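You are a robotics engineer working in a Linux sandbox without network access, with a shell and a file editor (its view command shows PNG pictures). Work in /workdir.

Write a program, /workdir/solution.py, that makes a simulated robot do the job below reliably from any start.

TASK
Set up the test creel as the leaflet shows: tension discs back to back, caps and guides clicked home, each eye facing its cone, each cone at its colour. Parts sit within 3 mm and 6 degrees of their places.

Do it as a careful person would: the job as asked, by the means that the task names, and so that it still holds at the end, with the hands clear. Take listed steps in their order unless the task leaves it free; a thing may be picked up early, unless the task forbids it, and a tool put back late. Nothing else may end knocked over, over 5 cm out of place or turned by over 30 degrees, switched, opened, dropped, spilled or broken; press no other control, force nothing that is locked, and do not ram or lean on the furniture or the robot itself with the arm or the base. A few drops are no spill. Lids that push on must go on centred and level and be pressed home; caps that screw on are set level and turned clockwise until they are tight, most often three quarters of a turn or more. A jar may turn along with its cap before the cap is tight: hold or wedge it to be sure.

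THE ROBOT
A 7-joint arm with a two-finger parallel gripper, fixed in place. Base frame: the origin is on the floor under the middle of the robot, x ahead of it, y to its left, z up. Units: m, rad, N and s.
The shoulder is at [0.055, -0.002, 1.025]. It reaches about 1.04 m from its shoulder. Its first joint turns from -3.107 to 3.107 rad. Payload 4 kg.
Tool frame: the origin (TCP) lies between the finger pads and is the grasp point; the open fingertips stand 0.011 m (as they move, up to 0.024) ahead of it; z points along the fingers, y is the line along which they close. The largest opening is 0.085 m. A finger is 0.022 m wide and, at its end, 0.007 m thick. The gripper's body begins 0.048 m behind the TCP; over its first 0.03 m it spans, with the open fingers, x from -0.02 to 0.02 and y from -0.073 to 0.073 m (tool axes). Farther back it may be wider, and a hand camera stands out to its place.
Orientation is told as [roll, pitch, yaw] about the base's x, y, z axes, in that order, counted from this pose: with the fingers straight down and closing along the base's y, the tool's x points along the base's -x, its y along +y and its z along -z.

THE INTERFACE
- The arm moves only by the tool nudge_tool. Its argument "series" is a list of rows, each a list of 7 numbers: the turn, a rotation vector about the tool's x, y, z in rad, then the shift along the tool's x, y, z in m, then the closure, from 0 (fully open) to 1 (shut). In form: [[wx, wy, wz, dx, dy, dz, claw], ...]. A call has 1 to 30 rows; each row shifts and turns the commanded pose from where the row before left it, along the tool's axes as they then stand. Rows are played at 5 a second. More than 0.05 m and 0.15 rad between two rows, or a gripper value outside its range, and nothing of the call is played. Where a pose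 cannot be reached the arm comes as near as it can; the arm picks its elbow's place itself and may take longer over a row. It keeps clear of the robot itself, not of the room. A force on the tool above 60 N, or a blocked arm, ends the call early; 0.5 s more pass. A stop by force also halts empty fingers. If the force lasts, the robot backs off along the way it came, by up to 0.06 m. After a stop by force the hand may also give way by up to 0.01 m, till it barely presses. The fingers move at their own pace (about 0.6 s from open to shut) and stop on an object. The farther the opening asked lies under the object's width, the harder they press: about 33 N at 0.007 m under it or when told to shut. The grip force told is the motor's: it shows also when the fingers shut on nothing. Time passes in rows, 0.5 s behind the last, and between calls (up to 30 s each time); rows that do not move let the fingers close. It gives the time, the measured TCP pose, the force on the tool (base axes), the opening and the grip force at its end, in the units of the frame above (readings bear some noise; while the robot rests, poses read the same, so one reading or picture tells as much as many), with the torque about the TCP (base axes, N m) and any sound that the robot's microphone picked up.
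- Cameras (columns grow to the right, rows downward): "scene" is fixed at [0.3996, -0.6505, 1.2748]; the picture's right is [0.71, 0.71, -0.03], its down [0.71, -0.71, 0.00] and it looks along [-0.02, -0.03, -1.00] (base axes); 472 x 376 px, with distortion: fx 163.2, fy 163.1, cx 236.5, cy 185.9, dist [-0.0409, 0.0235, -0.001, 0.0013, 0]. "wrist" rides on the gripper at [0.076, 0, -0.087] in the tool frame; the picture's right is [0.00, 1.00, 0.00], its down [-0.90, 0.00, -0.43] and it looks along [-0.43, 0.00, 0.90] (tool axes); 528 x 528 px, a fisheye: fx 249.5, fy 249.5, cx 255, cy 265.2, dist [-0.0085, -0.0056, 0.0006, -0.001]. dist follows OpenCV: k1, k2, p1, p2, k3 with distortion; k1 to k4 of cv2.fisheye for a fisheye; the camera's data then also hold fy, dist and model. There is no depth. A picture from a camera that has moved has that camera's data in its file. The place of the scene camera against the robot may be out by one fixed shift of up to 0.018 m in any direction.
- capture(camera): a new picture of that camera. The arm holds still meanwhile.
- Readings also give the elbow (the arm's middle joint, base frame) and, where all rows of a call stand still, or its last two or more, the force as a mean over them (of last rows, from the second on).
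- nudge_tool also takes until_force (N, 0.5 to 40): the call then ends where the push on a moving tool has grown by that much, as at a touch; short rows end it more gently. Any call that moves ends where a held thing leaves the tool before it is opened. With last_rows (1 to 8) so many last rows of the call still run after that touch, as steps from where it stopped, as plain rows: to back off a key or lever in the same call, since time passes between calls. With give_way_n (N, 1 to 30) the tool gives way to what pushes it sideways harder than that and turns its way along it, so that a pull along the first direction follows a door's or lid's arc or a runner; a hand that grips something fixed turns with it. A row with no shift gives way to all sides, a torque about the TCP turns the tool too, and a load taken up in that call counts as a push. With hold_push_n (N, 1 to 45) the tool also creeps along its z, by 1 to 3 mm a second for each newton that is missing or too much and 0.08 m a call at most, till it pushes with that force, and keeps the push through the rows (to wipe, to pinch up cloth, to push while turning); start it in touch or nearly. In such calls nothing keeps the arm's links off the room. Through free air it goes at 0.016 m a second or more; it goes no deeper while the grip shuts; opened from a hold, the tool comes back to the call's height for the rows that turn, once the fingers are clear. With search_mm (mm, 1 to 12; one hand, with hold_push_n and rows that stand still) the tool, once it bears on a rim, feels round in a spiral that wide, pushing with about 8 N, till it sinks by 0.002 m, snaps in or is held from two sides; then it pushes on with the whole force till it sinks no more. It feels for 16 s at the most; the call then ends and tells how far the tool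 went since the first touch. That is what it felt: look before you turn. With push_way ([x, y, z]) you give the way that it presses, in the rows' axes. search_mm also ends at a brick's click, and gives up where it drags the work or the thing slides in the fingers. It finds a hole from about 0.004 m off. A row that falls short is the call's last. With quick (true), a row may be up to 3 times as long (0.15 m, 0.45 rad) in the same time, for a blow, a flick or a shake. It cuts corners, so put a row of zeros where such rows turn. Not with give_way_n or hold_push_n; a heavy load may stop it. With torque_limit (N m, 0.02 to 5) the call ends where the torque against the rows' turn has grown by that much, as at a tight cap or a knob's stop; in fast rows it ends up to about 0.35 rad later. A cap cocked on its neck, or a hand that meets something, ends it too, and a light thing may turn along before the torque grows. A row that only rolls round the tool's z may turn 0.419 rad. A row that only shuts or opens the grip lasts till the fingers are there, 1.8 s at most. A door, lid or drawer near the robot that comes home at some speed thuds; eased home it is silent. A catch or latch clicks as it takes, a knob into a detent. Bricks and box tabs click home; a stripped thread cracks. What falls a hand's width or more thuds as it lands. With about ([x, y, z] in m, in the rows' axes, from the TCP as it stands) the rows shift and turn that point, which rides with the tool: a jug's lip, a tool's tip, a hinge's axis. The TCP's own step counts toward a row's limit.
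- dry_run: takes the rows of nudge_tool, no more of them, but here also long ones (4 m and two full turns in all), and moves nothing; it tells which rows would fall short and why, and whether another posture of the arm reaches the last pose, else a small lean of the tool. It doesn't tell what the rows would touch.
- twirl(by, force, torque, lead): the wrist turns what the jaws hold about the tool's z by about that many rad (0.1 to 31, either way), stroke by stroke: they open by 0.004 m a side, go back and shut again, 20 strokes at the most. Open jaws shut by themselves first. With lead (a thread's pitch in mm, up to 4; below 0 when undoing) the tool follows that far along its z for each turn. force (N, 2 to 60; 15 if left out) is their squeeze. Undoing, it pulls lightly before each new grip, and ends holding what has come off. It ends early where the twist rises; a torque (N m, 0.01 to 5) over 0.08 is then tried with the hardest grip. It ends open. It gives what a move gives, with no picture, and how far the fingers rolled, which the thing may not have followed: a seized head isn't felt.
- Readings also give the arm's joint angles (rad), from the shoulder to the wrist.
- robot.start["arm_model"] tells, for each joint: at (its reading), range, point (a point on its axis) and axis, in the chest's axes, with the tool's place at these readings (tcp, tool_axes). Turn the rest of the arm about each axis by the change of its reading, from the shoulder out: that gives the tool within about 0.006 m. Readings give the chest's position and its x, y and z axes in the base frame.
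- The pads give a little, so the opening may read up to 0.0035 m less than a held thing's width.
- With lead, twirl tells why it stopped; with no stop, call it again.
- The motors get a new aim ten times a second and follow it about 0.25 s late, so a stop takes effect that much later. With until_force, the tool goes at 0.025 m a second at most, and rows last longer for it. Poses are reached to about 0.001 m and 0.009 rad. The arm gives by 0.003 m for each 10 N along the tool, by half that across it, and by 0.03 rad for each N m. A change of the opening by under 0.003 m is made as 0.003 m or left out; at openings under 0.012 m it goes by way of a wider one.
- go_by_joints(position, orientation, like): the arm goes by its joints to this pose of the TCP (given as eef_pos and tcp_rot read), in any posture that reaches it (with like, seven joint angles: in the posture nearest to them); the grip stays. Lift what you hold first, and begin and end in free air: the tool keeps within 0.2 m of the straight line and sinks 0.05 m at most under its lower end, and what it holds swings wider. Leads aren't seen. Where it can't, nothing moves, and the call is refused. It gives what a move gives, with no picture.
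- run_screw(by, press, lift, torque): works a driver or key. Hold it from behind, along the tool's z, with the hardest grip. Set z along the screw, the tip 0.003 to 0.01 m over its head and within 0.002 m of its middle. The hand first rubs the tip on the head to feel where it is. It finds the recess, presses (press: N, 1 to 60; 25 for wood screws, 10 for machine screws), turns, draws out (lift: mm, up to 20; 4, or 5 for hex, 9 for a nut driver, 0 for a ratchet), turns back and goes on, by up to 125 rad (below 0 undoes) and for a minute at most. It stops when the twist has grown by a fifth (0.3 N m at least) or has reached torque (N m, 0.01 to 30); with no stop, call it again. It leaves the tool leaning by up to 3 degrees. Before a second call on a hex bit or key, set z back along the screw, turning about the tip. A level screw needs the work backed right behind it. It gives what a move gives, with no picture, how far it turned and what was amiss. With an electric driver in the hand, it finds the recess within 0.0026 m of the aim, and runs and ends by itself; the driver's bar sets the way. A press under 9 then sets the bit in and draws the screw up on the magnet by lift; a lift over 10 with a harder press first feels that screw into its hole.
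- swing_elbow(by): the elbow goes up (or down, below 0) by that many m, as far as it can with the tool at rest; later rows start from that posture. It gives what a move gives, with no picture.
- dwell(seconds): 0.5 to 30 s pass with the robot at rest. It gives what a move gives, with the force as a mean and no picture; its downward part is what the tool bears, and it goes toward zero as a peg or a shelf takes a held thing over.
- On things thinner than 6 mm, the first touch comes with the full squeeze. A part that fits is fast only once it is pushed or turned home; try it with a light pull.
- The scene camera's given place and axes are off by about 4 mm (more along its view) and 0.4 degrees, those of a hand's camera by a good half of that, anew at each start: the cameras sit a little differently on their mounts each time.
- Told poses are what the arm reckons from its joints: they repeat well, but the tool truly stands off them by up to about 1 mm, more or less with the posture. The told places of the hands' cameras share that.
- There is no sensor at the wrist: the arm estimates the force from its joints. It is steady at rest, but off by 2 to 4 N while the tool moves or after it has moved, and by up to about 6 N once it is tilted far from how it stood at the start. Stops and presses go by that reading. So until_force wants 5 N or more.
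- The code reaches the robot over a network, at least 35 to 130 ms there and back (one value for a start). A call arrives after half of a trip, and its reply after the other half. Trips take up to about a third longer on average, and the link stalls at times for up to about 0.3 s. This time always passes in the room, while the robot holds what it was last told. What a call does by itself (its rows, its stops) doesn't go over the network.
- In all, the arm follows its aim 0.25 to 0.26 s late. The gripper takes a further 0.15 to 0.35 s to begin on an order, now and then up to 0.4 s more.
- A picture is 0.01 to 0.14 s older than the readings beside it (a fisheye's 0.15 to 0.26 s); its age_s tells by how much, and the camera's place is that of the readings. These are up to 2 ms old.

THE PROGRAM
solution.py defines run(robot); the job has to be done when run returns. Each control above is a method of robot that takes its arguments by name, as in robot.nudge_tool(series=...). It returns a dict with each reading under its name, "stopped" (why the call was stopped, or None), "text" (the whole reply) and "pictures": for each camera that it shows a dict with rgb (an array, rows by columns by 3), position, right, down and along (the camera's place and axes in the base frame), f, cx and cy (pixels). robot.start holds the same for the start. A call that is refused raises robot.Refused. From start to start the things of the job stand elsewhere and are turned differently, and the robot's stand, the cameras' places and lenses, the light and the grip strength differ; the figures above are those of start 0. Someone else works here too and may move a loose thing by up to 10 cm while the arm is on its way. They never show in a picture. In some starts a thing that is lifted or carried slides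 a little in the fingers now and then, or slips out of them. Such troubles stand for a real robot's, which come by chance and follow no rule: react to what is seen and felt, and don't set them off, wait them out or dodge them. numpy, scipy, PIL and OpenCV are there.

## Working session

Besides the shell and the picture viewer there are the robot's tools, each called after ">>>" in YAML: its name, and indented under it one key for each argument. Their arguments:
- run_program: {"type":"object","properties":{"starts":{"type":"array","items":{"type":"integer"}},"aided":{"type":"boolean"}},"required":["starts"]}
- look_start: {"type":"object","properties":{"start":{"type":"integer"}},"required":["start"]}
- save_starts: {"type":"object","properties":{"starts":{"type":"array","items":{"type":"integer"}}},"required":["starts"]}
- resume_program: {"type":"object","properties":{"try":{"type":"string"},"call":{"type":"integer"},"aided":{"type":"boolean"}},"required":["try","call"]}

Start 0 reads:
time_s: 0.0
eef_pos: [0.1807, -0.3302, 1.1078]
tcp_rot: [0.0, 0.0, 0.0]
ft_force: [0.0, 0.0, 0.0]
wrist_torque: [0.0, 0.0, 0.0]
width: 0.0852
finger_force: 0.1
joint angles: [-1.199, 0.091, 0.028, 1.566, -0.002, 1.485, -1.913]
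elbow: [0.0691, -0.0373, 1.4439]
chest position: [0.0, -0.0001, 1.0248]
chest axes: [[1.0, 0.0, 0.0], [0.0, 1.0, 0.0], [0.0, 0.0, 1.0]]
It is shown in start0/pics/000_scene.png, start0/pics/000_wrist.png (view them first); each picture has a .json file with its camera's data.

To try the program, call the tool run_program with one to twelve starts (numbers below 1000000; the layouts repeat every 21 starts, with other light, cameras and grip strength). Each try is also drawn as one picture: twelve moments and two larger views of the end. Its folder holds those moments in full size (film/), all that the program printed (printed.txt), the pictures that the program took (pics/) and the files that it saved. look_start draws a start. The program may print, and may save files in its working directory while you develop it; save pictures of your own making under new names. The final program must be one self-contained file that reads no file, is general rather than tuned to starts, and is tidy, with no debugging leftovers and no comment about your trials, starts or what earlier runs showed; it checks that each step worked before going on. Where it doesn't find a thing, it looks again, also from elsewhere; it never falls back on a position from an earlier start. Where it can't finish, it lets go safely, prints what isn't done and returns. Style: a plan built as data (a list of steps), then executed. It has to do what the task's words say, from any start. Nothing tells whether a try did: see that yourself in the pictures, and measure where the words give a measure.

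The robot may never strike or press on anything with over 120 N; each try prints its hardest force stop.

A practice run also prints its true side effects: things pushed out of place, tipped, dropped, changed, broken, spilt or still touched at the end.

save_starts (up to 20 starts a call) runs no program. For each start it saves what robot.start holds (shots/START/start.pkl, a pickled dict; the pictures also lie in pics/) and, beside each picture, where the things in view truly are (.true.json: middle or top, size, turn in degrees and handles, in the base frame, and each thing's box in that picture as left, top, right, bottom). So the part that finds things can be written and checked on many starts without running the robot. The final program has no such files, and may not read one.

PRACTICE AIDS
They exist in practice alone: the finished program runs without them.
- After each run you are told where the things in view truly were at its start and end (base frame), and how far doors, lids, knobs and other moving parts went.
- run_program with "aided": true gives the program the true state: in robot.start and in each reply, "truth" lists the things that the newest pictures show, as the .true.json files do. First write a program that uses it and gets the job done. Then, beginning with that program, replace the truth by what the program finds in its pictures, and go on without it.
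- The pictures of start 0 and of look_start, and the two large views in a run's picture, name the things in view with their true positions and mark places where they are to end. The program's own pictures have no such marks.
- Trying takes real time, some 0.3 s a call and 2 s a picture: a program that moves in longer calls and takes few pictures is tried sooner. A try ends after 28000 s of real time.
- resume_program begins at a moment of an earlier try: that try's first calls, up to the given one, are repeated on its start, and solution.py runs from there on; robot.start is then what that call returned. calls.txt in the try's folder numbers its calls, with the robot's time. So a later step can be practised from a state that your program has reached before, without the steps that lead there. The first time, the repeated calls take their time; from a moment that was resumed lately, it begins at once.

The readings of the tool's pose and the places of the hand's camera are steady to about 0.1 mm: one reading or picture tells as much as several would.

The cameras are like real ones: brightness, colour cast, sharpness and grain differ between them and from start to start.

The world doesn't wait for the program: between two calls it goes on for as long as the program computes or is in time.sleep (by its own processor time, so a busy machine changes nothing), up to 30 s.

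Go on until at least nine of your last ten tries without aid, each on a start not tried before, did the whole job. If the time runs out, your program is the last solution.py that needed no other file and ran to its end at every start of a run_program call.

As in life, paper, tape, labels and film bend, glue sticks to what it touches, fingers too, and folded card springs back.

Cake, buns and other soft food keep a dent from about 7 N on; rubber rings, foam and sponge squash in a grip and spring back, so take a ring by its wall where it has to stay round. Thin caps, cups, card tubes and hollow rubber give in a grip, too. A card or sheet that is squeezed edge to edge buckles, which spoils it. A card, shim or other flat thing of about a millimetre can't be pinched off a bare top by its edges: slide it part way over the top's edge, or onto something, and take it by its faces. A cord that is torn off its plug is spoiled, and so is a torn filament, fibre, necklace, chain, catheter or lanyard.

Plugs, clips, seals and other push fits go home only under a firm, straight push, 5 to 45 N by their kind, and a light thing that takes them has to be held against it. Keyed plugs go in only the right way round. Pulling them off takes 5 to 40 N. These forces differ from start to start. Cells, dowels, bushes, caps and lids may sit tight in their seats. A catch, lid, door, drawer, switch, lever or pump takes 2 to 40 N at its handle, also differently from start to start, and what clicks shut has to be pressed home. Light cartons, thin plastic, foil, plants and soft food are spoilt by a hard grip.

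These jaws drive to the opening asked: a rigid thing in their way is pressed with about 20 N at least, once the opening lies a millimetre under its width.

```bash
cd /workdir; ls -laR . | head -50; for f in start0/pics/*.json; do echo $f; cat $f; echo; done; nproc; free -g
```

```text
.:
total 16
drwxr-xr-x  4 agent agent 4096 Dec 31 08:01 .
drwxr-xr-x 22 root  root  4096 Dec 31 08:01 ..
drwxr-xr-x  2 agent agent 4096 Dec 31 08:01 pics
drwxr-xr-x  3 agent agent 4096 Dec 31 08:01 start0

./pics:
total 8
drwxr-xr-x 2 agent agent 4096 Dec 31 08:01 .
drwxr-xr-x 4 agent agent 4096 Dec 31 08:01 ..

./start0:
total 12
drwxr-xr-x 3 agent agent 4096 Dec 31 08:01 .
drwxr-xr-x 4 agent agent 4096 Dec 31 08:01 ..
drwxr-xr-x 2 agent agent 4096 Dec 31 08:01 pics

./start0/pics:
total 736
drwxr-xr-x 2 agent agent   4096 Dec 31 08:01 .
drwxr-xr-x 3 agent agent   4096 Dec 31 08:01 ..
-rw-r--r-- 1 agent agent    279 Jan  1  1970 000_scene.json
-rw-r--r-- 1 agent agent 312269 Jan  1  1970 000_scene.png
-rw-r--r-- 1 agent agent    273 Jan  1  1970 000_wrist.json
-rw-r--r-- 1 agent agent 420697 Jan  1  1970 000_wrist.png
start0/pics/000_scene.json
{"position": [0.3996, -0.6505, 1.2748], "right": [0.7067, 0.7067, -0.0341], "down": [0.7072, -0.707, 0.0033], "along": [-0.0218, -0.0264, -0.9994], "f": 163.2, "cx": 236.5, "cy": 185.9, "fy": 163.1, "dist": [-0.0409, 0.0235, -0.001, 0.0013, 0], "model": "radial", "age_s": 0.042}
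start0/pics/000_wrist.json
{"position": [0.106, -0.3299, 1.1948], "right": [-0.0021, 1.0, -0.0005], "down": [0.9029, 0.0021, 0.4299], "along": [0.4299, 0.0004, -0.9029], "f": 249.5, "cx": 255.0, "cy": 265.2, "fy": 249.5, "dist": [-0.0085, -0.0056, 0.0006, -0.001], "model": "fisheye", "age_s": 0.207}
2
               total        used        free      shared  buff/cache   available
Mem:               3           0           3           0           0           3
Swap:              0           0           0
```

View /workdir/start0/pics/000_scene.png

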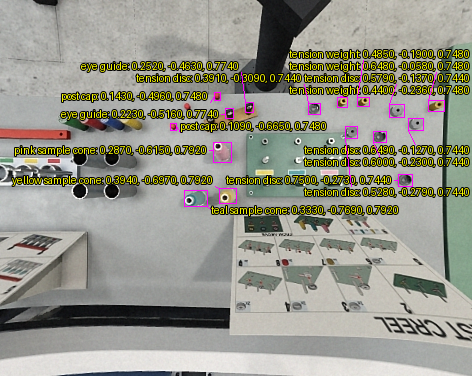

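View /workdir/start0/pics/000_wrist.png

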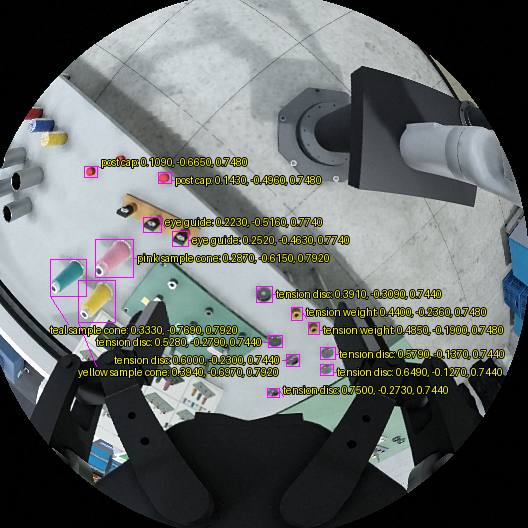

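>>> save_starts:
  starts: [0,1,2,3,4,5,6,7,8,9]

```text
shots/0: start.pkl, pics/000_scene.true.json, pics/000_wrist.true.json
shots/1: start.pkl, pics/000_scene.true.json, pics/000_wrist.true.json
shots/2: start.pkl, pics/000_scene.true.json, pics/000_wrist.true.json
shots/3: start.pkl, pics/000_scene.true.json, pics/000_wrist.true.json
shots/4: start.pkl, pics/000_scene.true.json, pics/000_wrist.true.json
shots/5: start.pkl, pics/000_scene.true.json, pics/000_wrist.true.json
shots/6: start.pkl, pics/000_scene.true.json, pics/000_wrist.true.json
shots/7: start.pkl, pics/000_scene.true.json, pics/000_wrist.true.json
shots/8: start.pkl, pics/000_scene.true.json, pics/000_wrist.true.json
shots/9: start.pkl, pics/000_scene.true.json, pics/000_wrist.true.json
```

```bash
cd /workdir; ls -R shots/0; cat shots/0/pics/000_scene.true.json; echo; cat shots/0/pics/000_wrist.true.json; python3 -c "
import pickle
d=pickle.load(open('shots/0/start.pkl','rb'))
for k,v in d.items():
    if k!='pictures': print(k,v)
for k,v in d['pictures'].items():
    print(k,{a:(b if a!='rgb' else b.shape) for a,b in v.items()})
"; python3 -V; pip list 2>/dev/null
```

```text
shots/0:
pics
start.pkl

shots/0/pics:
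000_scene.json
000_scene.png
000_scene.true.json
000_wrist.json
000_wrist.png
000_wrist.true.json
{"time_s": 0.0, "things": [{"name": "tension disc", "centre": [0.649, -0.127, 0.744], "size": [0.034, 0.034, 0.009], "yaw": -124.0, "tilt": 180, "foot_top_z": [0.74, 0.749], "box": [408, 118, 423, 130]}, {"name": "tension disc", "centre": [0.75, -0.273, 0.744], "size": [0.034, 0.034, 0.009], "yaw": -154.0, "tilt": 0, "foot_top_z": [0.74, 0.749], "box": [398, 174, 412, 186]}, {"name": "tension weight", "centre": [0.44, -0.236, 0.748], "size": [0.022, 0.021, 0.017], "yaw": -168.0, "tilt": 0, "foot_top_z": [0.74, 0.757], "box": [337, 97, 347, 107]}, {"name": "pink sample cone", "centre": [0.287, -0.615, 0.792], "size": [0.05, 0.048, 0.104], "yaw": -34.0, "tilt": 0, "foot_top_z": [0.74, 0.844], "box": [213, 142, 231, 162]}, {"name": "tension disc", "centre": [0.579, -0.137, 0.744], "size": [0.034, 0.034, 0.009], "yaw": -124.0, "tilt": 180, "foot_top_z": [0.74, 0.749], "box": [389, 104, 404, 117]}, {"name": "tension disc", "centre": [0.6, -0.23, 0.744], "size": [0.034, 0.034, 0.009], "yaw": 33.0, "tilt": 0, "foot_top_z": [0.74, 0.749], "box": [373, 131, 386, 142]}, {"name": "tension weight", "centre": [0.648, -0.058, 0.748], "size": [0.022, 0.021, 0.017], "yaw": -58.0, "tilt": 0, "foot_top_z": [0.74, 0.757], "box": [428, 100, 444, 111]}, {"name": "teal sample cone", "centre": [0.333, -0.769, 0.792], "size": [0.05, 0.048, 0.104], "yaw": 169.0, "tilt": 0, "foot_top_z": [0.74, 0.844], "box": [184, 190, 207, 206]}, {"name": "tension disc", "centre": [0.528, -0.279, 0.744], "size": [0.034, 0.034, 0.009], "yaw": -165.0, "tilt": 180, "foot_top_z": [0.74, 0.749], "box": [345, 126, 357, 138]}, {"name": "tension disc", "centre": [0.391, -0.309, 0.744], "size": [0.034, 0.034, 0.009], "yaw":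 -19.0, "tilt": 0, "foot_top_z": [0.74, 0.749], "box": [308, 103, 320, 114]}, {"name": "tension weight", "centre": [0.485, -0.19, 0.748], "size": [0.022, 0.021, 0.017], "yaw": -97.0, "tilt": 0, "foot_top_z": [0.74, 0.757], "box": [357, 97, 369, 106]}, {"name": "yellow sample cone", "centre": [0.394, -0.697, 0.792], "size": [0.05, 0.048, 0.104], "yaw": 135.0, "tilt": 0, "foot_top_z": [0.74, 0.844], "box": [219, 188, 236, 203]}, {"name": "post cap", "centre": [0.143, -0.496, 0.748], "size": [0.018, 0.018, 0.016], "yaw": -50.0, "tilt": 0, "foot_top_z": [0.74, 0.756], "box": [214, 92, 220, 100]}, {"name": "eye guide", "centre": [0.252, -0.463, 0.774], "size": [0.022, 0.018, 0.048], "yaw": -118.0, "tilt": 0, "foot_top_z": [0.75, 0.798], "box": [245, 102, 253, 112]}, {"name": "post cap", "centre": [0.109, -0.665, 0.748], "size": [0.018, 0.018, 0.016], "yaw": -179.0, "tilt": 0, "foot_top_z": [0.74, 0.756], "box": [170, 123, 176, 130]}, {"name": "eye guide", "centre": [0.223, -0.516, 0.774], "size": [0.022, 0.018, 0.048], "yaw": -118.0, "tilt": 0, "foot_top_z": [0.75, 0.798], "box": [225, 108, 233, 118]}]}
{"time_s": 0.0, "things": [{"name": "tension disc", "centre": [0.649, -0.127, 0.744], "size": [0.034, 0.034, 0.009], "yaw": -124.0, "tilt": 180, "foot_top_z": [0.74, 0.749], "box": [320, 364, 333, 375]}, {"name": "tension disc", "centre": [0.75, -0.273, 0.744], "size": [0.034, 0.034, 0.009], "yaw": -154.0, "tilt": 0, "foot_top_z": [0.74, 0.749], "box": [267, 388, 279, 397]}, {"name": "tension weight", "centre": [0.44, -0.236, 0.748], "size": [0.022, 0.021, 0.017], "yaw": -168.0, "tilt": 0, "foot_top_z": [0.74, 0.757], "box": [291, 307, 302, 320]}, {"name": "pink sample cone", "centre": [0.287, -0.615, 0.792], "size": [0.05, 0.048, 0.104], "yaw": -34.0, "tilt": 0, "foot_top_z":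 [0.74, 0.844], "box": [95, 239, 133, 277]}, {"name": "tension disc", "centre": [0.579, -0.137, 0.744], "size": [0.034, 0.034, 0.009], "yaw": -124.0, "tilt": 180, "foot_top_z": [0.74, 0.749], "box": [320, 347, 335, 359]}, {"name": "tension disc", "centre": [0.6, -0.23, 0.744], "size": [0.034, 0.034, 0.009], "yaw": 33.0, "tilt": 0, "foot_top_z": [0.74, 0.749], "box": [286, 354, 299, 366]}, {"name": "tension weight", "centre": [0.648, -0.058, 0.748], "size": [0.022, 0.021, 0.017], "yaw": -58.0, "tilt": 0, "foot_top_z": [0.74, 0.757]}, {"name": "teal sample cone", "centre": [0.333, -0.769, 0.792], "size": [0.05, 0.048, 0.104], "yaw": 169.0, "tilt": 0, "foot_top_z": [0.74, 0.844], "box": [50, 259, 86, 296]}, {"name": "tension disc", "centre": [0.528, -0.279, 0.744], "size": [0.034, 0.034, 0.009], "yaw": -165.0, "tilt": 180, "foot_top_z": [0.74, 0.749], "box": [268, 335, 282, 347]}, {"name": "tension disc", "centre": [0.391, -0.309, 0.744], "size": [0.034, 0.034, 0.009], "yaw": -19.0, "tilt": 0, "foot_top_z": [0.74, 0.749], "box": [256, 286, 272, 302]}, {"name": "tension weight", "centre": [0.485, -0.19, 0.748], "size": [0.022, 0.021, 0.017], "yaw": -97.0, "tilt": 0, "foot_top_z": [0.74, 0.757], "box": [308, 322, 319, 334]}, {"name": "yellow sample cone", "centre": [0.394, -0.697, 0.792], "size": [0.05, 0.048, 0.104], "yaw": 135.0, "tilt": 0, "foot_top_z": [0.74, 0.844], "box": [78, 280, 115, 322]}, {"name": "post cap", "centre": [0.143, -0.496, 0.748], "size": [0.018, 0.018, 0.016], "yaw": -50.0, "tilt": 0, "foot_top_z": [0.74, 0.756], "box": [158, 172, 171, 183]}, {"name": "eye guide", "centre": [0.252, -0.463, 0.774], "size": [0.022, 0.018, 0.048], "yaw": -118.0, "tilt": 0, "foot_top_z": [0.75, 0.798], "box": [172, 231, 188, 246]}, {"name": "post cap", "centre": [0.109, -0.665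, 0.748], "size": [0.018, 0.018, 0.016], "yaw": -179.0, "tilt": 0, "foot_top_z": [0.74, 0.756], "box": [84, 166, 97, 177]}, {"name": "eye guide", "centre": [0.223, -0.516, 0.774], "size": [0.022, 0.018, 0.048], "yaw": -118.0, "tilt": 0, "foot_top_z": [0.75, 0.798], "box": [143, 217, 161, 232]}]}stopped None
text time_s: 0.0
eef_pos: [0.1807, -0.3302, 1.1078]
tcp_rot: [0.0, 0.0, 0.0]
ft_force: [0.0, 0.0, 0.0]
wrist_torque: [0.0, 0.0, 0.0]
width: 0.0852
finger_force: 0.1
joint angles: [-1.199, 0.091, 0.028, 1.566, -0.002, 1.485, -1.913]
elbow: [0.0691, -0.0373, 1.4439]
chest position: [0.0, -0.0001, 1.0248]
chest axes: [[1.0, 0.0, 0.0], [0.0, 1.0, 0.0], [0.0, 0.0, 1.0]]
time_s 0.0
eef_pos [0.1807, -0.3302, 1.1078]
tcp_rot [0.0, 0.0, 0.0]
ft_force [0.0, 0.0, 0.0]
wrist_torque [0.0, 0.0, 0.0]
width 0.0852
finger_force 0.1
joint angles [-1.199, 0.091, 0.028, 1.566, -0.002, 1.485, -1.913]
elbow [0.0691, -0.0373, 1.4439]
chest position [0.0, -0.0001, 1.0248]
chest axes [[1.0, 0.0, 0.0], [0.0, 1.0, 0.0], [0.0, 0.0, 1.0]]
arm_model {'at': [-1.19922, 0.09006, 0.02827, 1.56539, -0.00244, 1.4858, -1.9134], 'range': [[-3.05433, 3.05433], [-2.19911, 2.19911], [-3.05433, 3.05433], [0.03491, 2.53073], [-3.05433, 3.05433], [-2.04204, 2.04204], [-3.05433, 3.05433]], 'point': [[0.06, 0.0, -0.1284], [0.055, -0.0019, 0.0], [0.0559, -0.0219, 0.2095], [0.0688, -0.0374, 0.419], [0.1447, -0.2308, 0.4014], [0.1804, -0.3301, 0.3925], [0.1805, -0.3302, 0.225]], 'axis': [[0.0, 0.0, 1.0], [0.9317, 0.3631, 0.0], [-0.0327, 0.0838, -0.9959], [0.9416, 0.3367, -0.0025], [-0.3353, 0.9383, 0.0845], [0.9417, 0.3365, 0.0], [-0.0001, 0.0004, 1.0]], 'slides': [False, False, False, False, False, False, False], 'tcp': [0.1806, -0.3302, 0.083], 'tool_axes': [[-1.0, -0.0006, -0.0001], [-0.0006, 1.0, -0.0004], [0.0001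, -0.0004, -1.0]]}
scene {'position': array([ 0.3996, -0.6505,  1.2748]), 'right': array([ 0.7067,  0.7067, -0.0341]), 'down': array([ 0.7072, -0.707 ,  0.0033]), 'along': array([-0.0218, -0.0264, -0.9994]), 'f': 163.2, 'cx': 236.5, 'cy': 185.9, 'fy': 163.1, 'dist': array([-0.0409,  0.0235, -0.001 ,  0.0013,  0.    ]), 'model': 'radial', 'age_s': 0.042, 'rgb': (376, 472, 3)}
wrist {'position': array([ 0.106 , -0.3299,  1.1948]), 'right': array([-2.1e-03,  1.0e+00, -5.0e-04]), 'down': array([0.9029, 0.0021, 0.4299]), 'along': array([ 4.299e-01,  4.000e-04, -9.029e-01]), 'f': 249.5, 'cx': 255.0, 'cy': 265.2, 'fy': 249.5, 'dist': array([-0.0085, -0.0056,  0.0006, -0.001 ]), 'model': 'fisheye', 'age_s': 0.207, 'rgb': (528, 528, 3)}
Python 3.13.15
```

>>> save_starts:
  starts: [10,11,12,13,14,15,16,17,18,19,20]

```text
shots/10: start.pkl, pics/000_scene.true.json, pics/000_wrist.true.json
shots/11: start.pkl, pics/000_scene.true.json, pics/000_wrist.true.json
shots/12: start.pkl, pics/000_scene.true.json, pics/000_wrist.true.json
shots/13: start.pkl, pics/000_scene.true.json, pics/000_wrist.true.json
shots/14: start.pkl, pics/000_scene.true.json, pics/000_wrist.true.json
shots/15: start.pkl, pics/000_scene.true.json, pics/000_wrist.true.json
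shots/16: start.pkl, pics/000_scene.true.json, pics/000_wrist.true.json
shots/17: start.pkl, pics/000_scene.true.json, pics/000_wrist.true.json
shots/18: start.pkl, pics/000_scene.true.json, pics/000_wrist.true.json
shots/19: start.pkl, pics/000_scene.true.json, pics/000_wrist.true.json
shots/20: start.pkl, pics/000_scene.true.json, pics/000_wrist.true.json
```

```bash
cd /workdir; mkdir -p v; python3 -c "
import cv2,numpy as np,scipy
print(cv2.__version__,np.__version__,scipy.__version__)
im=cv2.imread('shots/0/pics/000_scene.png')
cv2.imwrite('v/a.png',cv2.resize(im,None,fx=3,fy=3,interpolation=cv2.INTER_CUBIC))
ims=[cv2.imread(f'shots/{i}/pics/000_scene.png') for i in range(21)]
print([i.shape for i in ims])
ims=[cv2.resize(i,(472,376)) for i in ims]
cv2.imwrite('v/b.png',np.vstack([np.hstack(ims[r*4+1:r*4+5]) for r in range(3)]))
"; python3 -c "import torch" ; python3 -c "import sklearn"; python3 -c "import matplotlib"; python3 -c "import numba"; which gcc g++ cc; python3 -c "help('modules')" 2>/dev/null | tail -80
```

```text
4.12.0 2.3.5 1.16.1
[(376, 472, 3), (376, 472, 3), (376, 472, 3), (376, 472, 3), (376, 472, 3), (376, 472, 3), (376, 472, 3), (376, 472, 3), (376, 472, 3), (376, 472, 3), (376, 472, 3), (376, 472, 3), (376, 472, 3), (376, 472, 3), (376, 472, 3), (376, 472, 3), (376, 472, 3), (376, 472, 3), (376, 472, 3), (376, 472, 3), (376, 472, 3)]
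__future__          _string             fileinput           resource
__hello__           _strptime           fnmatch             rlcompleter
__phello__          _struct             fractions           robot_link
_abc                _suggestions        fsspec              runpy
_aix_support        _symtable           ftplib              sched
_android_support    _sysconfig          functools           scipy
_apple_support      _sysconfigdata__linux_x86_64-linux-gnu gc                  secrets
_ast                _testbuffer         genericpath         select
_asyncio            _testcapi           getopt              selectors
_bisect             _testclinic         getpass             shelve
_blake2             _testclinic_limited gettext             shlex
_bz2                _testexternalinspection glfw                shutil
_codecs             _testimportmultiple glob                signal
_codecs_cn          _testinternalcapi   graphlib            site
_codecs_hk          _testlimitedcapi    grp                 smtplib
_codecs_iso2022     _testmultiphase     gzip                socket
_codecs_jp          _testsinglephase    hashlib             socketserver
_codecs_kr          _thread             heapq               sqlite3
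_codecs_tw          _threading_local    hmac                sre_compile
_collections        _tokenize           html                sre_constants
_collections_abc    _tracemalloc        http                sre_parse
_colorize           _typing             idlelib             ssl
_compat_pickle      _uuid               imaplib             stat
_compression        _warnings           importlib           statistics
_contextvars        _weakref            importlib_resources string
_csv                _weakrefset         inspect             stringprep
_ctypes             _xxtestfuzz         io                  struct
_ctypes_test        _zoneinfo           ipaddress           subprocess
_curses             abc                 itertools           symtable
_curses_panel       absl                json                sys
_datetime           antigravity         keyword             sysconfig
_dbm                argparse            linecache           syslog
_decimal            array               locale              tabnanny
_elementtree        ast                 logging             tarfile
_functools          asyncio             lzma                tempfile
_gdbm               atexit              mailbox             termios
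_hashlib            base64              marshal             test
_heapq              bdb                 math                textwrap
_imp                binascii            mimetypes           this
_interpchannels     bisect              mmap                threading
_interpqueues       builtins            modulefinder        time
_interpreters       bz2                 mujoco              timeit
_io                 cProfile            multiprocessing     tkinter
_ios_support        calendar            netrc               token
_json               cmath               ntpath              tokenize
_locale             cmd                 nturl2path          tomllib
_lsprof             code                numbers             trace
_lzma               codecs              numpy               traceback
_markupbase         codeop              opcode              tracemalloc
_md5                collections         operator            tty
_multibytecodec     colorsys            optparse            turtle
_multiprocessing    compileall          os                  turtledemo
_opcode             concurrent          pathlib             types
_opcode_metadata    configparser        pdb                 typing
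_operator           contextlib          pickle              typing_extensions
_osx_support        contextvars         pickletools         unicodedata
_pickle             copy                pkgutil             unittest
_posixshmem         copyreg             platform            urllib
_posixsubprocess    csv                 plistlib            uuid
_py_abc             ctypes              poplib              venv
_pydatetime         curses              posix               warnings
_pydecimal          cv2                 posixpath           wave
_pyio               dataclasses         pprint              weakref
_pylong             datetime            profile             webbrowser
_pyrepl             dbm                 pstats              wsgiref
_queue              decimal             pty                 xml
_random             difflib             pwd                 xmlrpc
_sha1               dis                 py_compile          xxlimited
_sha2               doctest             pyclbr              xxlimited_35
_sha3               email               pydoc               xxsubtype
_signal             encodings           pydoc_data          zipapp
_sitebuiltins       ensurepip           pyexpat             zipfile
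_socket             enum                queue               zipimport
_sqlite3            errno               quopri              zipp
_sre                etils               random              zlib
_ssl                faulthandler        re                  zoneinfo

Enter any module name to get more help.  Or, type "modules spam" to search
for modules whose name or summary contain the string "spam".
Traceback (most recent call last):
  File "<string>", line 1, in <module>
    import torch
ModuleNotFoundError: No module named 'torch'
Traceback (most recent call last):
  File "<string>", line 1, in <module>
    import sklearn
ModuleNotFoundError: No module named 'sklearn'
Traceback (most recent call last):
  File "<string>", line 1, in <module>
    import matplotlib
ModuleNotFoundError: No module named 'matplotlib'
Traceback (most recent call last):
  File "<string>", line 1, in <module>
    import numba
ModuleNotFoundError: No module named 'numba'
which: no gcc in (/usr/local/sbin:/usr/local/bin:/usr/sbin:/usr/bin:/sbin:/bin)
which: no g++ in (/usr/local/sbin:/usr/local/bin:/usr/sbin:/usr/bin:/sbin:/bin)
which: no cc in (/usr/local/sbin:/usr/local/bin:/usr/sbin:/usr/bin:/sbin:/bin)
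```

View /workdir/v/a.png

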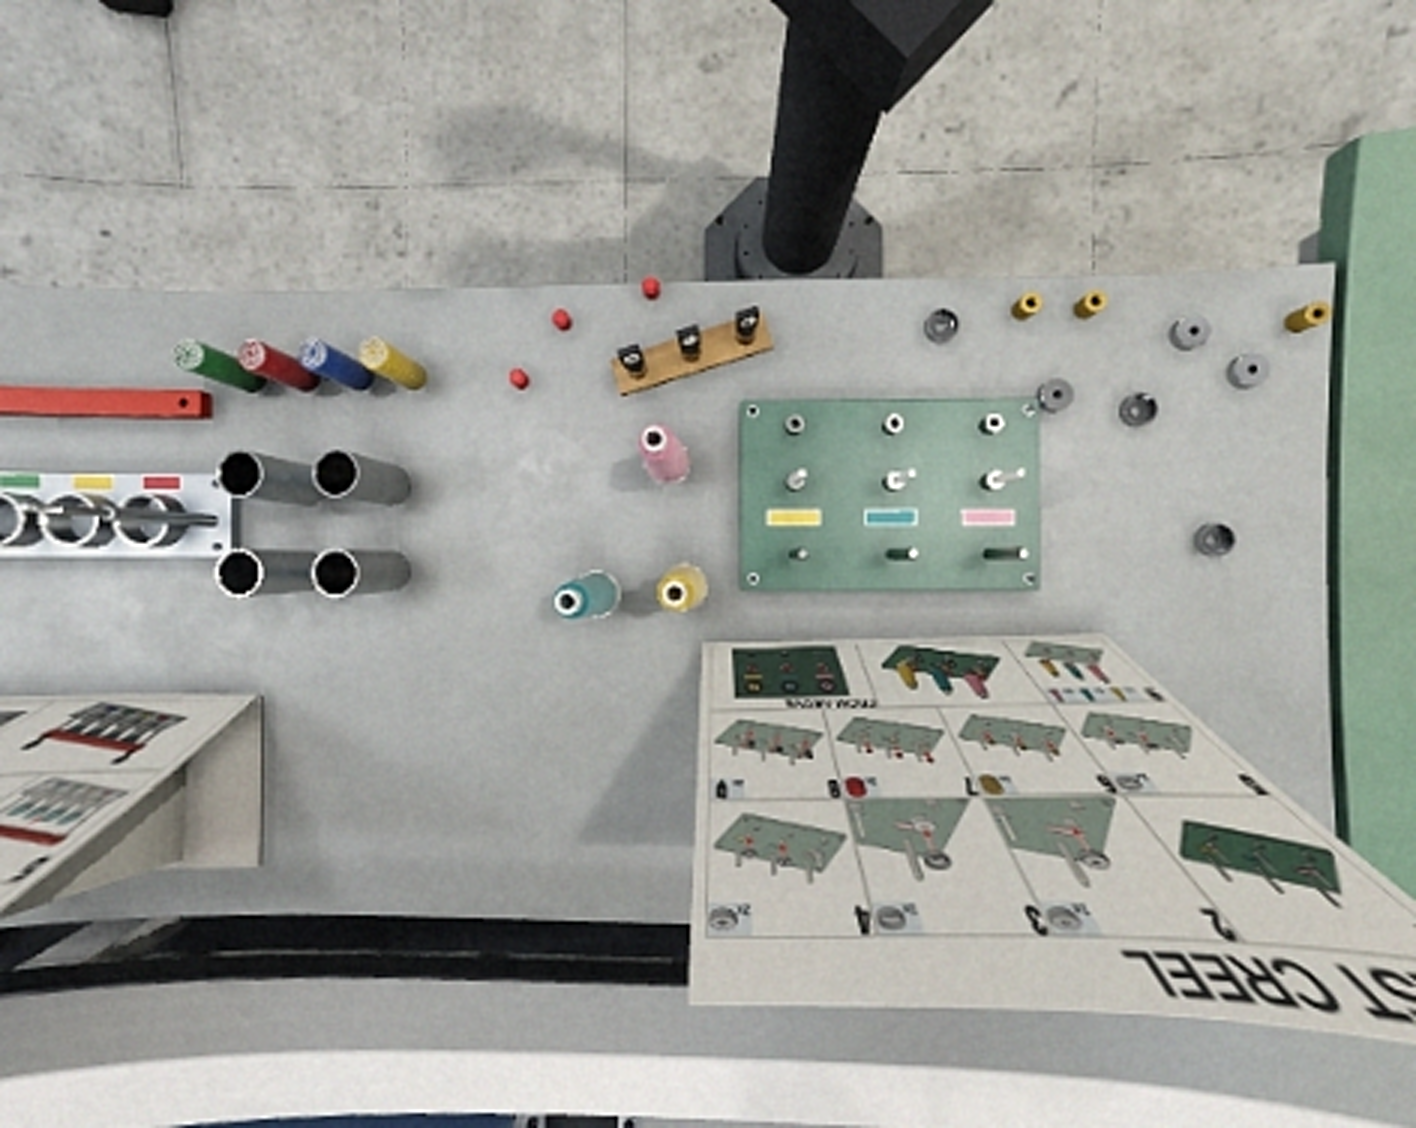

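View /workdir/v/b.png

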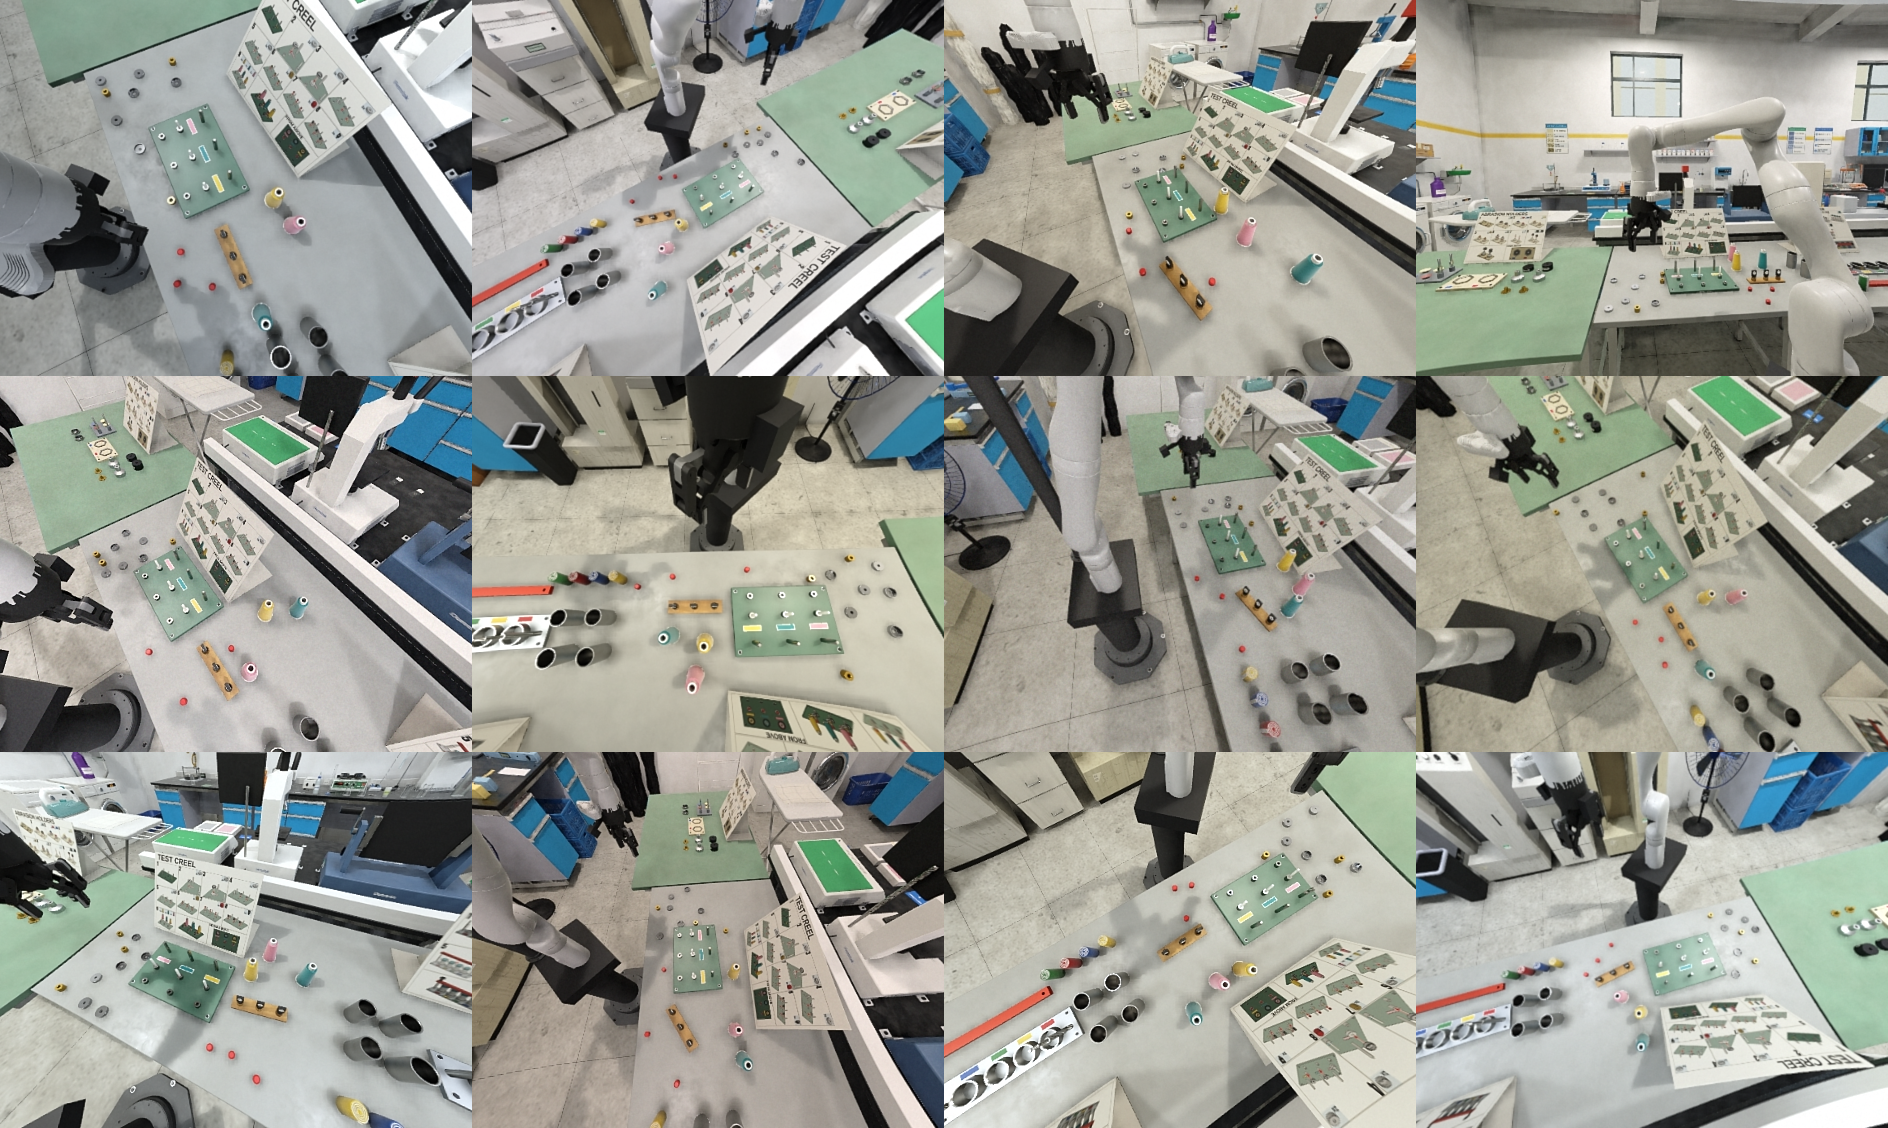

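```bash
cd /workdir; cat > tab.py <<'E'
import json,pickle,numpy as np
for s in range(21):
    d=pickle.load(open(f'shots/{s}/start.pkl','rb'))
    T={}
    for c in ('scene','wrist'):
        j=json.load(open(f'shots/{s}/pics/000_{c}.true.json'))
        if set(j)!={'time_s','things'}: print(j.keys())
        for t in j['things']:
            T[(t['name'],tuple(t.get('centre',t.get('top',[]))))]=t
    print('START',s,d['eef_pos'],d['tcp_rot'],d['joint angles'],d['chest position'],'scene',d['pictures']['scene']['position'],d['pictures']['scene']['f'],'wf',d['pictures']['wrist']['f'])
    by={}
    for (n,c),t in sorted(T.items()):
        by.setdefault(n,[]).append(f"({c[0]:.3f},{c[1]:.3f},{c[2]:.3f}|{t.get('yaw'):.0f},{t.get('tilt')})")
    if s<6:
      for n,v in by.items(): print('   ',n,' '.join(v))
    else: print('    ',{n:len(v) for n,v in by.items()}, [t['tilt'] for t in T.values() if 'disc' in t['name']], set(t['foot_top_z'][0] for t in T.values()))
E
python3 tab.py
```

```text
START 0 [0.1807, -0.3302, 1.1078] [0.0, 0.0, 0.0] [-1.199, 0.091, 0.028, 1.566, -0.002, 1.485, -1.913] [0.0, -0.0001, 1.0248] scene [ 0.3996 -0.6505  1.2748] 163.2 wf 249.5
    eye guide (0.223,-0.516,0.774|-118,0) (0.252,-0.463,0.774|-118,0)
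    pink sample cone (0.287,-0.615,0.792|-34,0)
    post cap (0.109,-0.665,0.748|-179,0) (0.143,-0.496,0.748|-50,0)
    teal sample cone (0.333,-0.769,0.792|169,0)
    tension disc (0.391,-0.309,0.744|-19,0) (0.528,-0.279,0.744|-165,180) (0.579,-0.137,0.744|-124,180) (0.600,-0.230,0.744|33,0) (0.649,-0.127,0.744|-124,180) (0.750,-0.273,0.744|-154,0)
    tension weight (0.440,-0.236,0.748|-168,0) (0.485,-0.190,0.748|-97,0) (0.648,-0.058,0.748|-58,0)
    yellow sample cone (0.394,-0.697,0.792|135,0)
START 1 [0.2044, -0.4435, 1.0426] [0.0, 0.0, 0.002] [-1.018, 0.393, 0.365, 1.395, -0.14, 1.381, -1.758] [0.0001, -0.0002, 1.0248] scene [ 0.2246 -0.6483  1.4354] 243.6 wf 249.5
    eye guide (0.215,-0.639,0.774|-136,0) (0.258,-0.597,0.774|-136,0)
    pink sample cone (0.347,-0.765,0.792|-153,0)
    post cap (0.098,-0.526,0.748|-84,0) (0.176,-0.503,0.748|126,0)
    teal sample cone (0.106,-0.757,0.792|137,0)
    tension disc (0.410,-0.265,0.744|-164,0) (0.472,-0.154,0.744|-124,180) (0.580,-0.160,0.744|-161,0) (0.585,-0.035,0.744|-127,180) (0.653,-0.143,0.744|-139,180) (0.663,-0.274,0.744|-8,0)
    tension weight (0.297,-0.424,0.748|25,0) (0.548,-0.077,0.748|-124,0) (0.732,-0.231,0.748|-156,0)
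    yellow sample cone (0.398,-0.693,0.792|124,0)
START 2 [0.4577, -0.0445, 1.0412] [0.0, 0.0, -0.002] [2.131, -0.871, 1.326, 1.634, 0.848, 1.716, 2.372] [0.0001, 0.0002, 1.0246] scene [ 0.3983 -0.6434  1.4361] 163.2 wf 249.5
    eye guide (0.155,-0.594,0.774|-154,0) (0.209,-0.568,0.774|-154,0)
    pink sample cone (0.248,-0.695,0.792|80,0)
    post cap (0.113,-0.415,0.748|105,0) (0.178,-0.391,0.748|153,0)
    teal sample cone (0.264,-0.835,0.792|146,0)
    tension disc (0.425,-0.210,0.744|60,0) (0.471,-0.139,0.744|-100,180) (0.534,-0.111,0.744|-134,180) (0.566,-0.052,0.744|-115,180) (0.613,-0.156,0.744|-122,0) (0.741,-0.172,0.744|-103,0)
    tension weight (0.367,-0.169,0.748|119,0) (0.458,-0.067,0.748|-157,0) (0.516,-0.028,0.748|-3,0)
    yellow sample cone (0.277,-0.596,0.792|130,0)
START 3 [0.4122, -0.1337, 1.0865] [0.0, 0.0, 0.0] [0.152, 0.166, 0.627, 1.573, -0.098, 1.435, -2.662] [0.0001, -0.0001, 1.0247] scene [ 0.0633 -0.4954  1.2809] 191.0 wf 249.5
    eye guide (0.233,-0.437,0.774|-122,0) (0.265,-0.386,0.774|-122,0)
    pink sample cone (0.421,-0.573,0.792|-114,0)
    post cap (0.230,-0.320,0.748|-71,0) (0.335,-0.218,0.748|-142,0)
    teal sample cone (0.357,-0.729,0.792|89,0)
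    tension disc (0.526,-0.096,0.744|-145,180) (0.629,-0.086,0.744|-147,0) (0.658,-0.202,0.744|-2,0) (0.696,0.028,0.744|-158,180) (0.743,-0.020,0.744|-159,180) (0.752,-0.163,0.744|-99,0)
    tension weight (0.390,-0.188,0.748|47,0) (0.713,-0.273,0.748|168,0) (0.779,-0.259,0.748|-138,0)
    yellow sample cone (0.521,-0.483,0.792|164,0)
START 4 [0.4851, 0.0414, 1.056] [0.0, 0.0, 0.0] [-0.586, 0.482, -1.08, 1.461, 0.424, 1.452, 2.646] [-0.0001, -0.0, 1.0248] scene [0.0624 0.4853 1.2921] 206.0 wf 249.5
    eye guide (0.262,-0.568,0.774|-136,0) (0.306,-0.526,0.774|-136,0)
    pink sample cone (0.460,-0.682,0.792|-105,0)
    post cap (0.218,-0.397,0.748|-23,0) (0.299,-0.441,0.748|169,0)
    teal sample cone (0.304,-0.692,0.792|-27,0)
    tension disc (0.560,-0.105,0.744|134,0) (0.662,-0.038,0.744|-162,180) (0.676,0.036,0.744|-157,180) (0.701,-0.130,0.744|-170,180) (0.737,-0.215,0.744|83,0) (0.815,-0.102,0.744|-27,0)
    tension weight (0.589,-0.031,0.748|75,0) (0.634,-0.244,0.748|156,0) (0.671,-0.294,0.748|-130,0)
    yellow sample cone (0.407,-0.590,0.792|90,0)
START 5 [0.2916, -0.3559, 1.0798] [0.0, 0.0, 0.0] [-0.946, 0.271, 0.07, 1.431, -0.019, 1.44, -2.126] [0.0001, -0.0, 1.0247] scene [ 0.2301 -0.6484  1.4377] 214.4 wf 249.5
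    eye guide (0.283,-0.566,0.774|-135,0) (0.325,-0.523,0.774|-135,0)
    pink sample cone (0.289,-0.660,0.792|-146,0)
    post cap (0.294,-0.353,0.748|174,0) (0.344,-0.598,0.748|-157,0)
    teal sample cone (0.493,-0.791,0.792|41,0)
    tension disc (0.529,-0.090,0.744|-149,180) (0.572,-0.138,0.744|-161,180) (0.616,-0.203,0.744|153,0) (0.649,-0.067,0.744|166,0) (0.698,-0.170,0.744|-102,180) (0.727,-0.079,0.744|90,0)
    tension weight (0.569,-0.058,0.748|159,0) (0.601,-0.014,0.748|-157,0) (0.710,-0.294,0.748|52,0)
    yellow sample cone (0.468,-0.689,0.792|140,0)
START 6 [0.2854, -0.3608, 1.0834] [0.0, 0.0, 0.0] [-0.965, 0.271, 0.068, 1.419, -0.019, 1.452, -2.107] [-0.0001, -0.0001, 1.0247] scene [ 0.3955 -0.4953  1.2759] 163.2 wf 249.5
     {'eye guide': 2, 'pink sample cone': 1, 'post cap': 2, 'teal sample cone': 1, 'tension disc': 6, 'tension weight': 3, 'yellow sample cone': 1} [180, 0, 180, 0, 180, 0] {0.74, 0.75}
START 7 [0.4055, 0.1716, 1.0293] [0.0, 0.0, -0.002] [-0.127, 0.291, -0.763, 1.658, 0.209, 1.276, 2.464] [-0.0001, 0.0001, 1.0248] scene [ 0.2226 -0.4886  1.4387] 214.6 wf 249.5
     {'eye guide': 2, 'pink sample cone': 1, 'post cap': 2, 'teal sample cone': 1, 'tension disc': 6, 'tension weight': 3, 'yellow sample cone': 1} [180, 0, 180, 0, 180, 0] {0.74, 0.75}
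START 8 [0.5353, -0.095, 1.0125] [0.0, 0.0, 0.0] [0.246, 0.503, 0.728, 1.41, -0.333, 1.356, -2.651] [0.0002, -0.0, 1.0251] scene [ 0.2265 -0.4985  1.436 ] 186.7 wf 249.5
     {'eye guide': 2, 'pink sample cone': 1, 'post cap': 2, 'teal sample cone': 1, 'tension disc': 6, 'tension weight': 3, 'yellow sample cone': 1} [180, 0, 180, 0, 180, 0] {0.74, 0.75}
START 9 [0.4793, -0.2559, 1.0321] [0.0, -0.002, 0.002] [-0.202, 0.478, 0.574, 1.337, -0.257, 1.398, -2.372] [0.0001, 0.0001, 1.0248] scene [ 0.0611 -0.5047  1.2791] 166.5 wf 249.5
     {'eye guide': 2, 'pink sample cone': 1, 'post cap': 2, 'teal sample cone': 1, 'tension disc': 6, 'tension weight': 3, 'yellow sample cone': 1} [180, 0, 180, 0, 180, 0] {0.74, 0.75}
START 10 [0.493, -0.002, 1.0419] [0.0, 0.0, 0.0] [-0.702, 0.534, -1.138, 1.477, 0.485, 1.438, 2.697] [0.0002, 0.0002, 1.025] scene [ 0.227  -0.6442  1.437 ] 164.5 wf 249.5
     {'eye guide': 2, 'pink sample cone': 1, 'post cap': 2, 'teal sample cone': 1, 'tension disc': 6, 'tension weight': 3, 'yellow sample cone': 1} [180, 0, 180, 0, 180, 0] {0.74, 0.75}
START 11 [0.3213, -0.3295, 1.0799] [-0.002, -0.002, -0.002] [-0.852, 0.258, 0.07, 1.445, -0.017, 1.436, -2.222] [0.0001, -0.0003, 1.0249] scene [ 0.2194 -0.6471  1.275 ] 163.2 wf 249.5
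     {'eye guide': 2, 'pink sample cone': 1, 'post cap': 2, 'teal sample cone': 1, 'tension disc': 6, 'tension weight': 3, 'yellow sample cone': 1} [180, 0, 180, 0, 180, 0] {0.74, 0.75}
START 12 [0.0537, -0.372, 1.1172] [0.0, 0.0, -0.002] [-1.583, 0.138, 0.009, 1.478, -0.002, 1.525, -1.55] [-0.0, 0.0001, 1.0249] scene [ 0.3965 -0.6437  1.4361] 163.2 wf 249.5
     {'eye guide': 2, 'pink sample cone': 1, 'post cap': 2, 'teal sample cone': 1, 'tension disc': 6, 'tension weight': 3, 'yellow sample cone': 1} [180, 0, 180, 0, 180, 0] {0.74, 0.75}
START 13 [0.2764, -0.3675, 1.0562] [0.0, 0.0, 0.0] [-1.031, 0.284, 0.014, 1.487, -0.003, 1.37, -2.096] [0.0002, 0.0001, 1.0248] scene [ 0.3953 -0.5008  1.4354] 175.9 wf 249.5
     {'eye guide': 2, 'pink sample cone': 1, 'post cap': 2, 'teal sample cone': 1, 'tension disc': 6, 'tension weight': 3, 'yellow sample cone': 1} [180, 0, 180, 0, 180, 0] {0.74, 0.75}
START 14 [0.1569, -0.455, 1.0115] [0.0, 0.0, 0.0] [-1.349, 0.401, 0.021, 1.463, -0.009, 1.278, -1.772] [0.0001, 0.0001, 1.025] scene [0.2232 0.6346 1.4429] 216.2 wf 249.5
     {'eye guide': 3, 'pink sample cone': 1, 'post cap': 3, 'teal sample cone': 1, 'tension disc': 6, 'tension weight': 1, 'yellow sample cone': 1} [180, 0, 180, 0, 180, 0] {0.74, 0.75}
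START 15 [0.0828, -0.3673, 1.1155] [-0.002, 0.0, 0.0] [-1.51, 0.129, 0.003, 1.496, 0.0, 1.517, -1.628] [-0.0001, -0.0002, 1.0249] scene [0.4037 0.6315 1.2906] 227.4 wf 249.5
     {'eye guide': 2, 'pink sample cone': 1, 'post cap': 2, 'teal sample cone': 1, 'tension disc': 6, 'tension weight': 3, 'yellow sample cone': 1} [180, 0, 180, 0, 180, 0] {0.74, 0.75}
START 16 [0.3351, -0.3144, 1.0575] [0.0, 0.0, 0.0] [-0.853, 0.265, 0.002, 1.51, 0.0, 1.367, -2.288] [-0.0, 0.0, 1.0247] scene [ 0.3975 -0.4972  1.4351] 248.1 wf 249.5
     {'eye guide': 2, 'pink sample cone': 1, 'post cap': 2, 'teal sample cone': 1, 'tension disc': 6, 'tension weight': 3, 'yellow sample cone': 1} [180, 0, 180, 0, 180, 0] {0.74, 0.75}
START 17 [0.35, -0.2986, 1.0185] [0.0, 0.0, 0.0] [-0.796, 0.284, 0.01, 1.613, -0.003, 1.244, -2.335] [0.0001, -0.0, 1.0248] scene [ 0.3986 -0.6447  1.4356] 214.2 wf 249.5
     {'eye guide': 2, 'pink sample cone': 1, 'post cap': 2, 'teal sample cone': 1, 'tension disc': 6, 'tension weight': 3, 'yellow sample cone': 1} [180, 0, 180, 0, 180, 0] {0.74, 0.75}
START 18 [0.2351, -0.3951, 1.0264] [-0.001, -0.002, 0.0] [-1.159, 0.316, -0.002, 1.543, 0.0, 1.283, -1.984] [-0.0001, -0.0, 1.0246] scene [ 0.3994 -0.6423  1.2764] 178.5 wf 249.5
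     {'eye guide': 2, 'pink sample cone': 1, 'post cap': 2, 'teal sample cone': 1, 'tension disc': 6, 'tension weight': 3, 'yellow sample cone': 1} [180, 0, 180, 0, 180, 0] {0.74, 0.75}
START 19 [0.448, 0.1034, 1.1114] [0.0, 0.0, -0.002] [-0.532, 0.447, -1.257, 1.384, 0.422, 1.607, 2.464] [-0.0001, -0.0, 1.0247] scene [ 0.0604 -0.4946  1.4387] 195.5 wf 249.5
     {'eye guide': 2, 'pink sample cone': 1, 'post cap': 2, 'teal sample cone': 1, 'tension disc': 6, 'tension weight': 3, 'yellow sample cone': 1} [180, 0, 180, 0, 180, 0] {0.74, 0.75}
START 20 [0.24, -0.4093, 1.0666] [0.0, 0.0, 0.0] [-0.962, 0.33, 0.286, 1.4, -0.093, 1.424, -1.895] [-0.0001, 0.0001, 1.0247] scene [ 0.222  -0.6462  1.4353] 204.4 wf 249.5
     {'eye guide': 2, 'pink sample cone': 1, 'post cap': 2, 'teal sample cone': 1, 'tension disc': 6, 'tension weight': 3, 'yellow sample cone': 1} [180, 0, 180, 0, 180, 0] {0.74, 0.75}
```

>>> look_start:
  start: 9

```text
time_s: 0.0
eef_pos: [0.4793, -0.2559, 1.0321]
tcp_rot: [0.0, -0.002, 0.002]
ft_force: [0.0, 0.0, 0.0]
wrist_torque: [0.0, 0.0, 0.0]
width: 0.0851
finger_force: 0.0
joint angles: [-0.202, 0.478, 0.574, 1.337, -0.257, 1.398, -2.372]
elbow: [0.2511, -0.0462, 1.3968]
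chest position: [0.0001, 0.0001, 1.0248]
chest axes: [[1.0, 0.0, 0.0], [0.0, 1.0, 0.0], [0.0, 0.0, 1.0]]
pictures: runs/003_start9/pics/000_scene.png, runs/003_start9/pics/000_wrist.png
```

View /workdir/runs/003_start9/pics/000_scene.png

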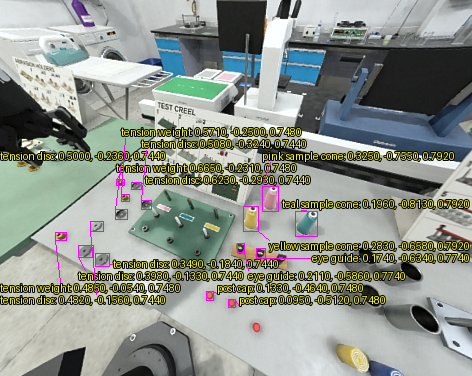

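```bash
cd /workdir; python3 -c "
import cv2,numpy as np
ims=[cv2.imread(f'shots/{i}/pics/000_scene.png') for i in range(21)]
cv2.imwrite('v/b.png',np.vstack([np.hstack(ims[r*4+13:r*4+17]) for r in range(2)]))
ims=[cv2.imread(f'shots/{i}/pics/000_wrist.png') for i in [1,5,9,13,17,20]]
cv2.imwrite('v/a.png',np.vstack([np.hstack(ims[r*3:r*3+3]) for r in range(2)]))
"
```

```text
(no output)
```

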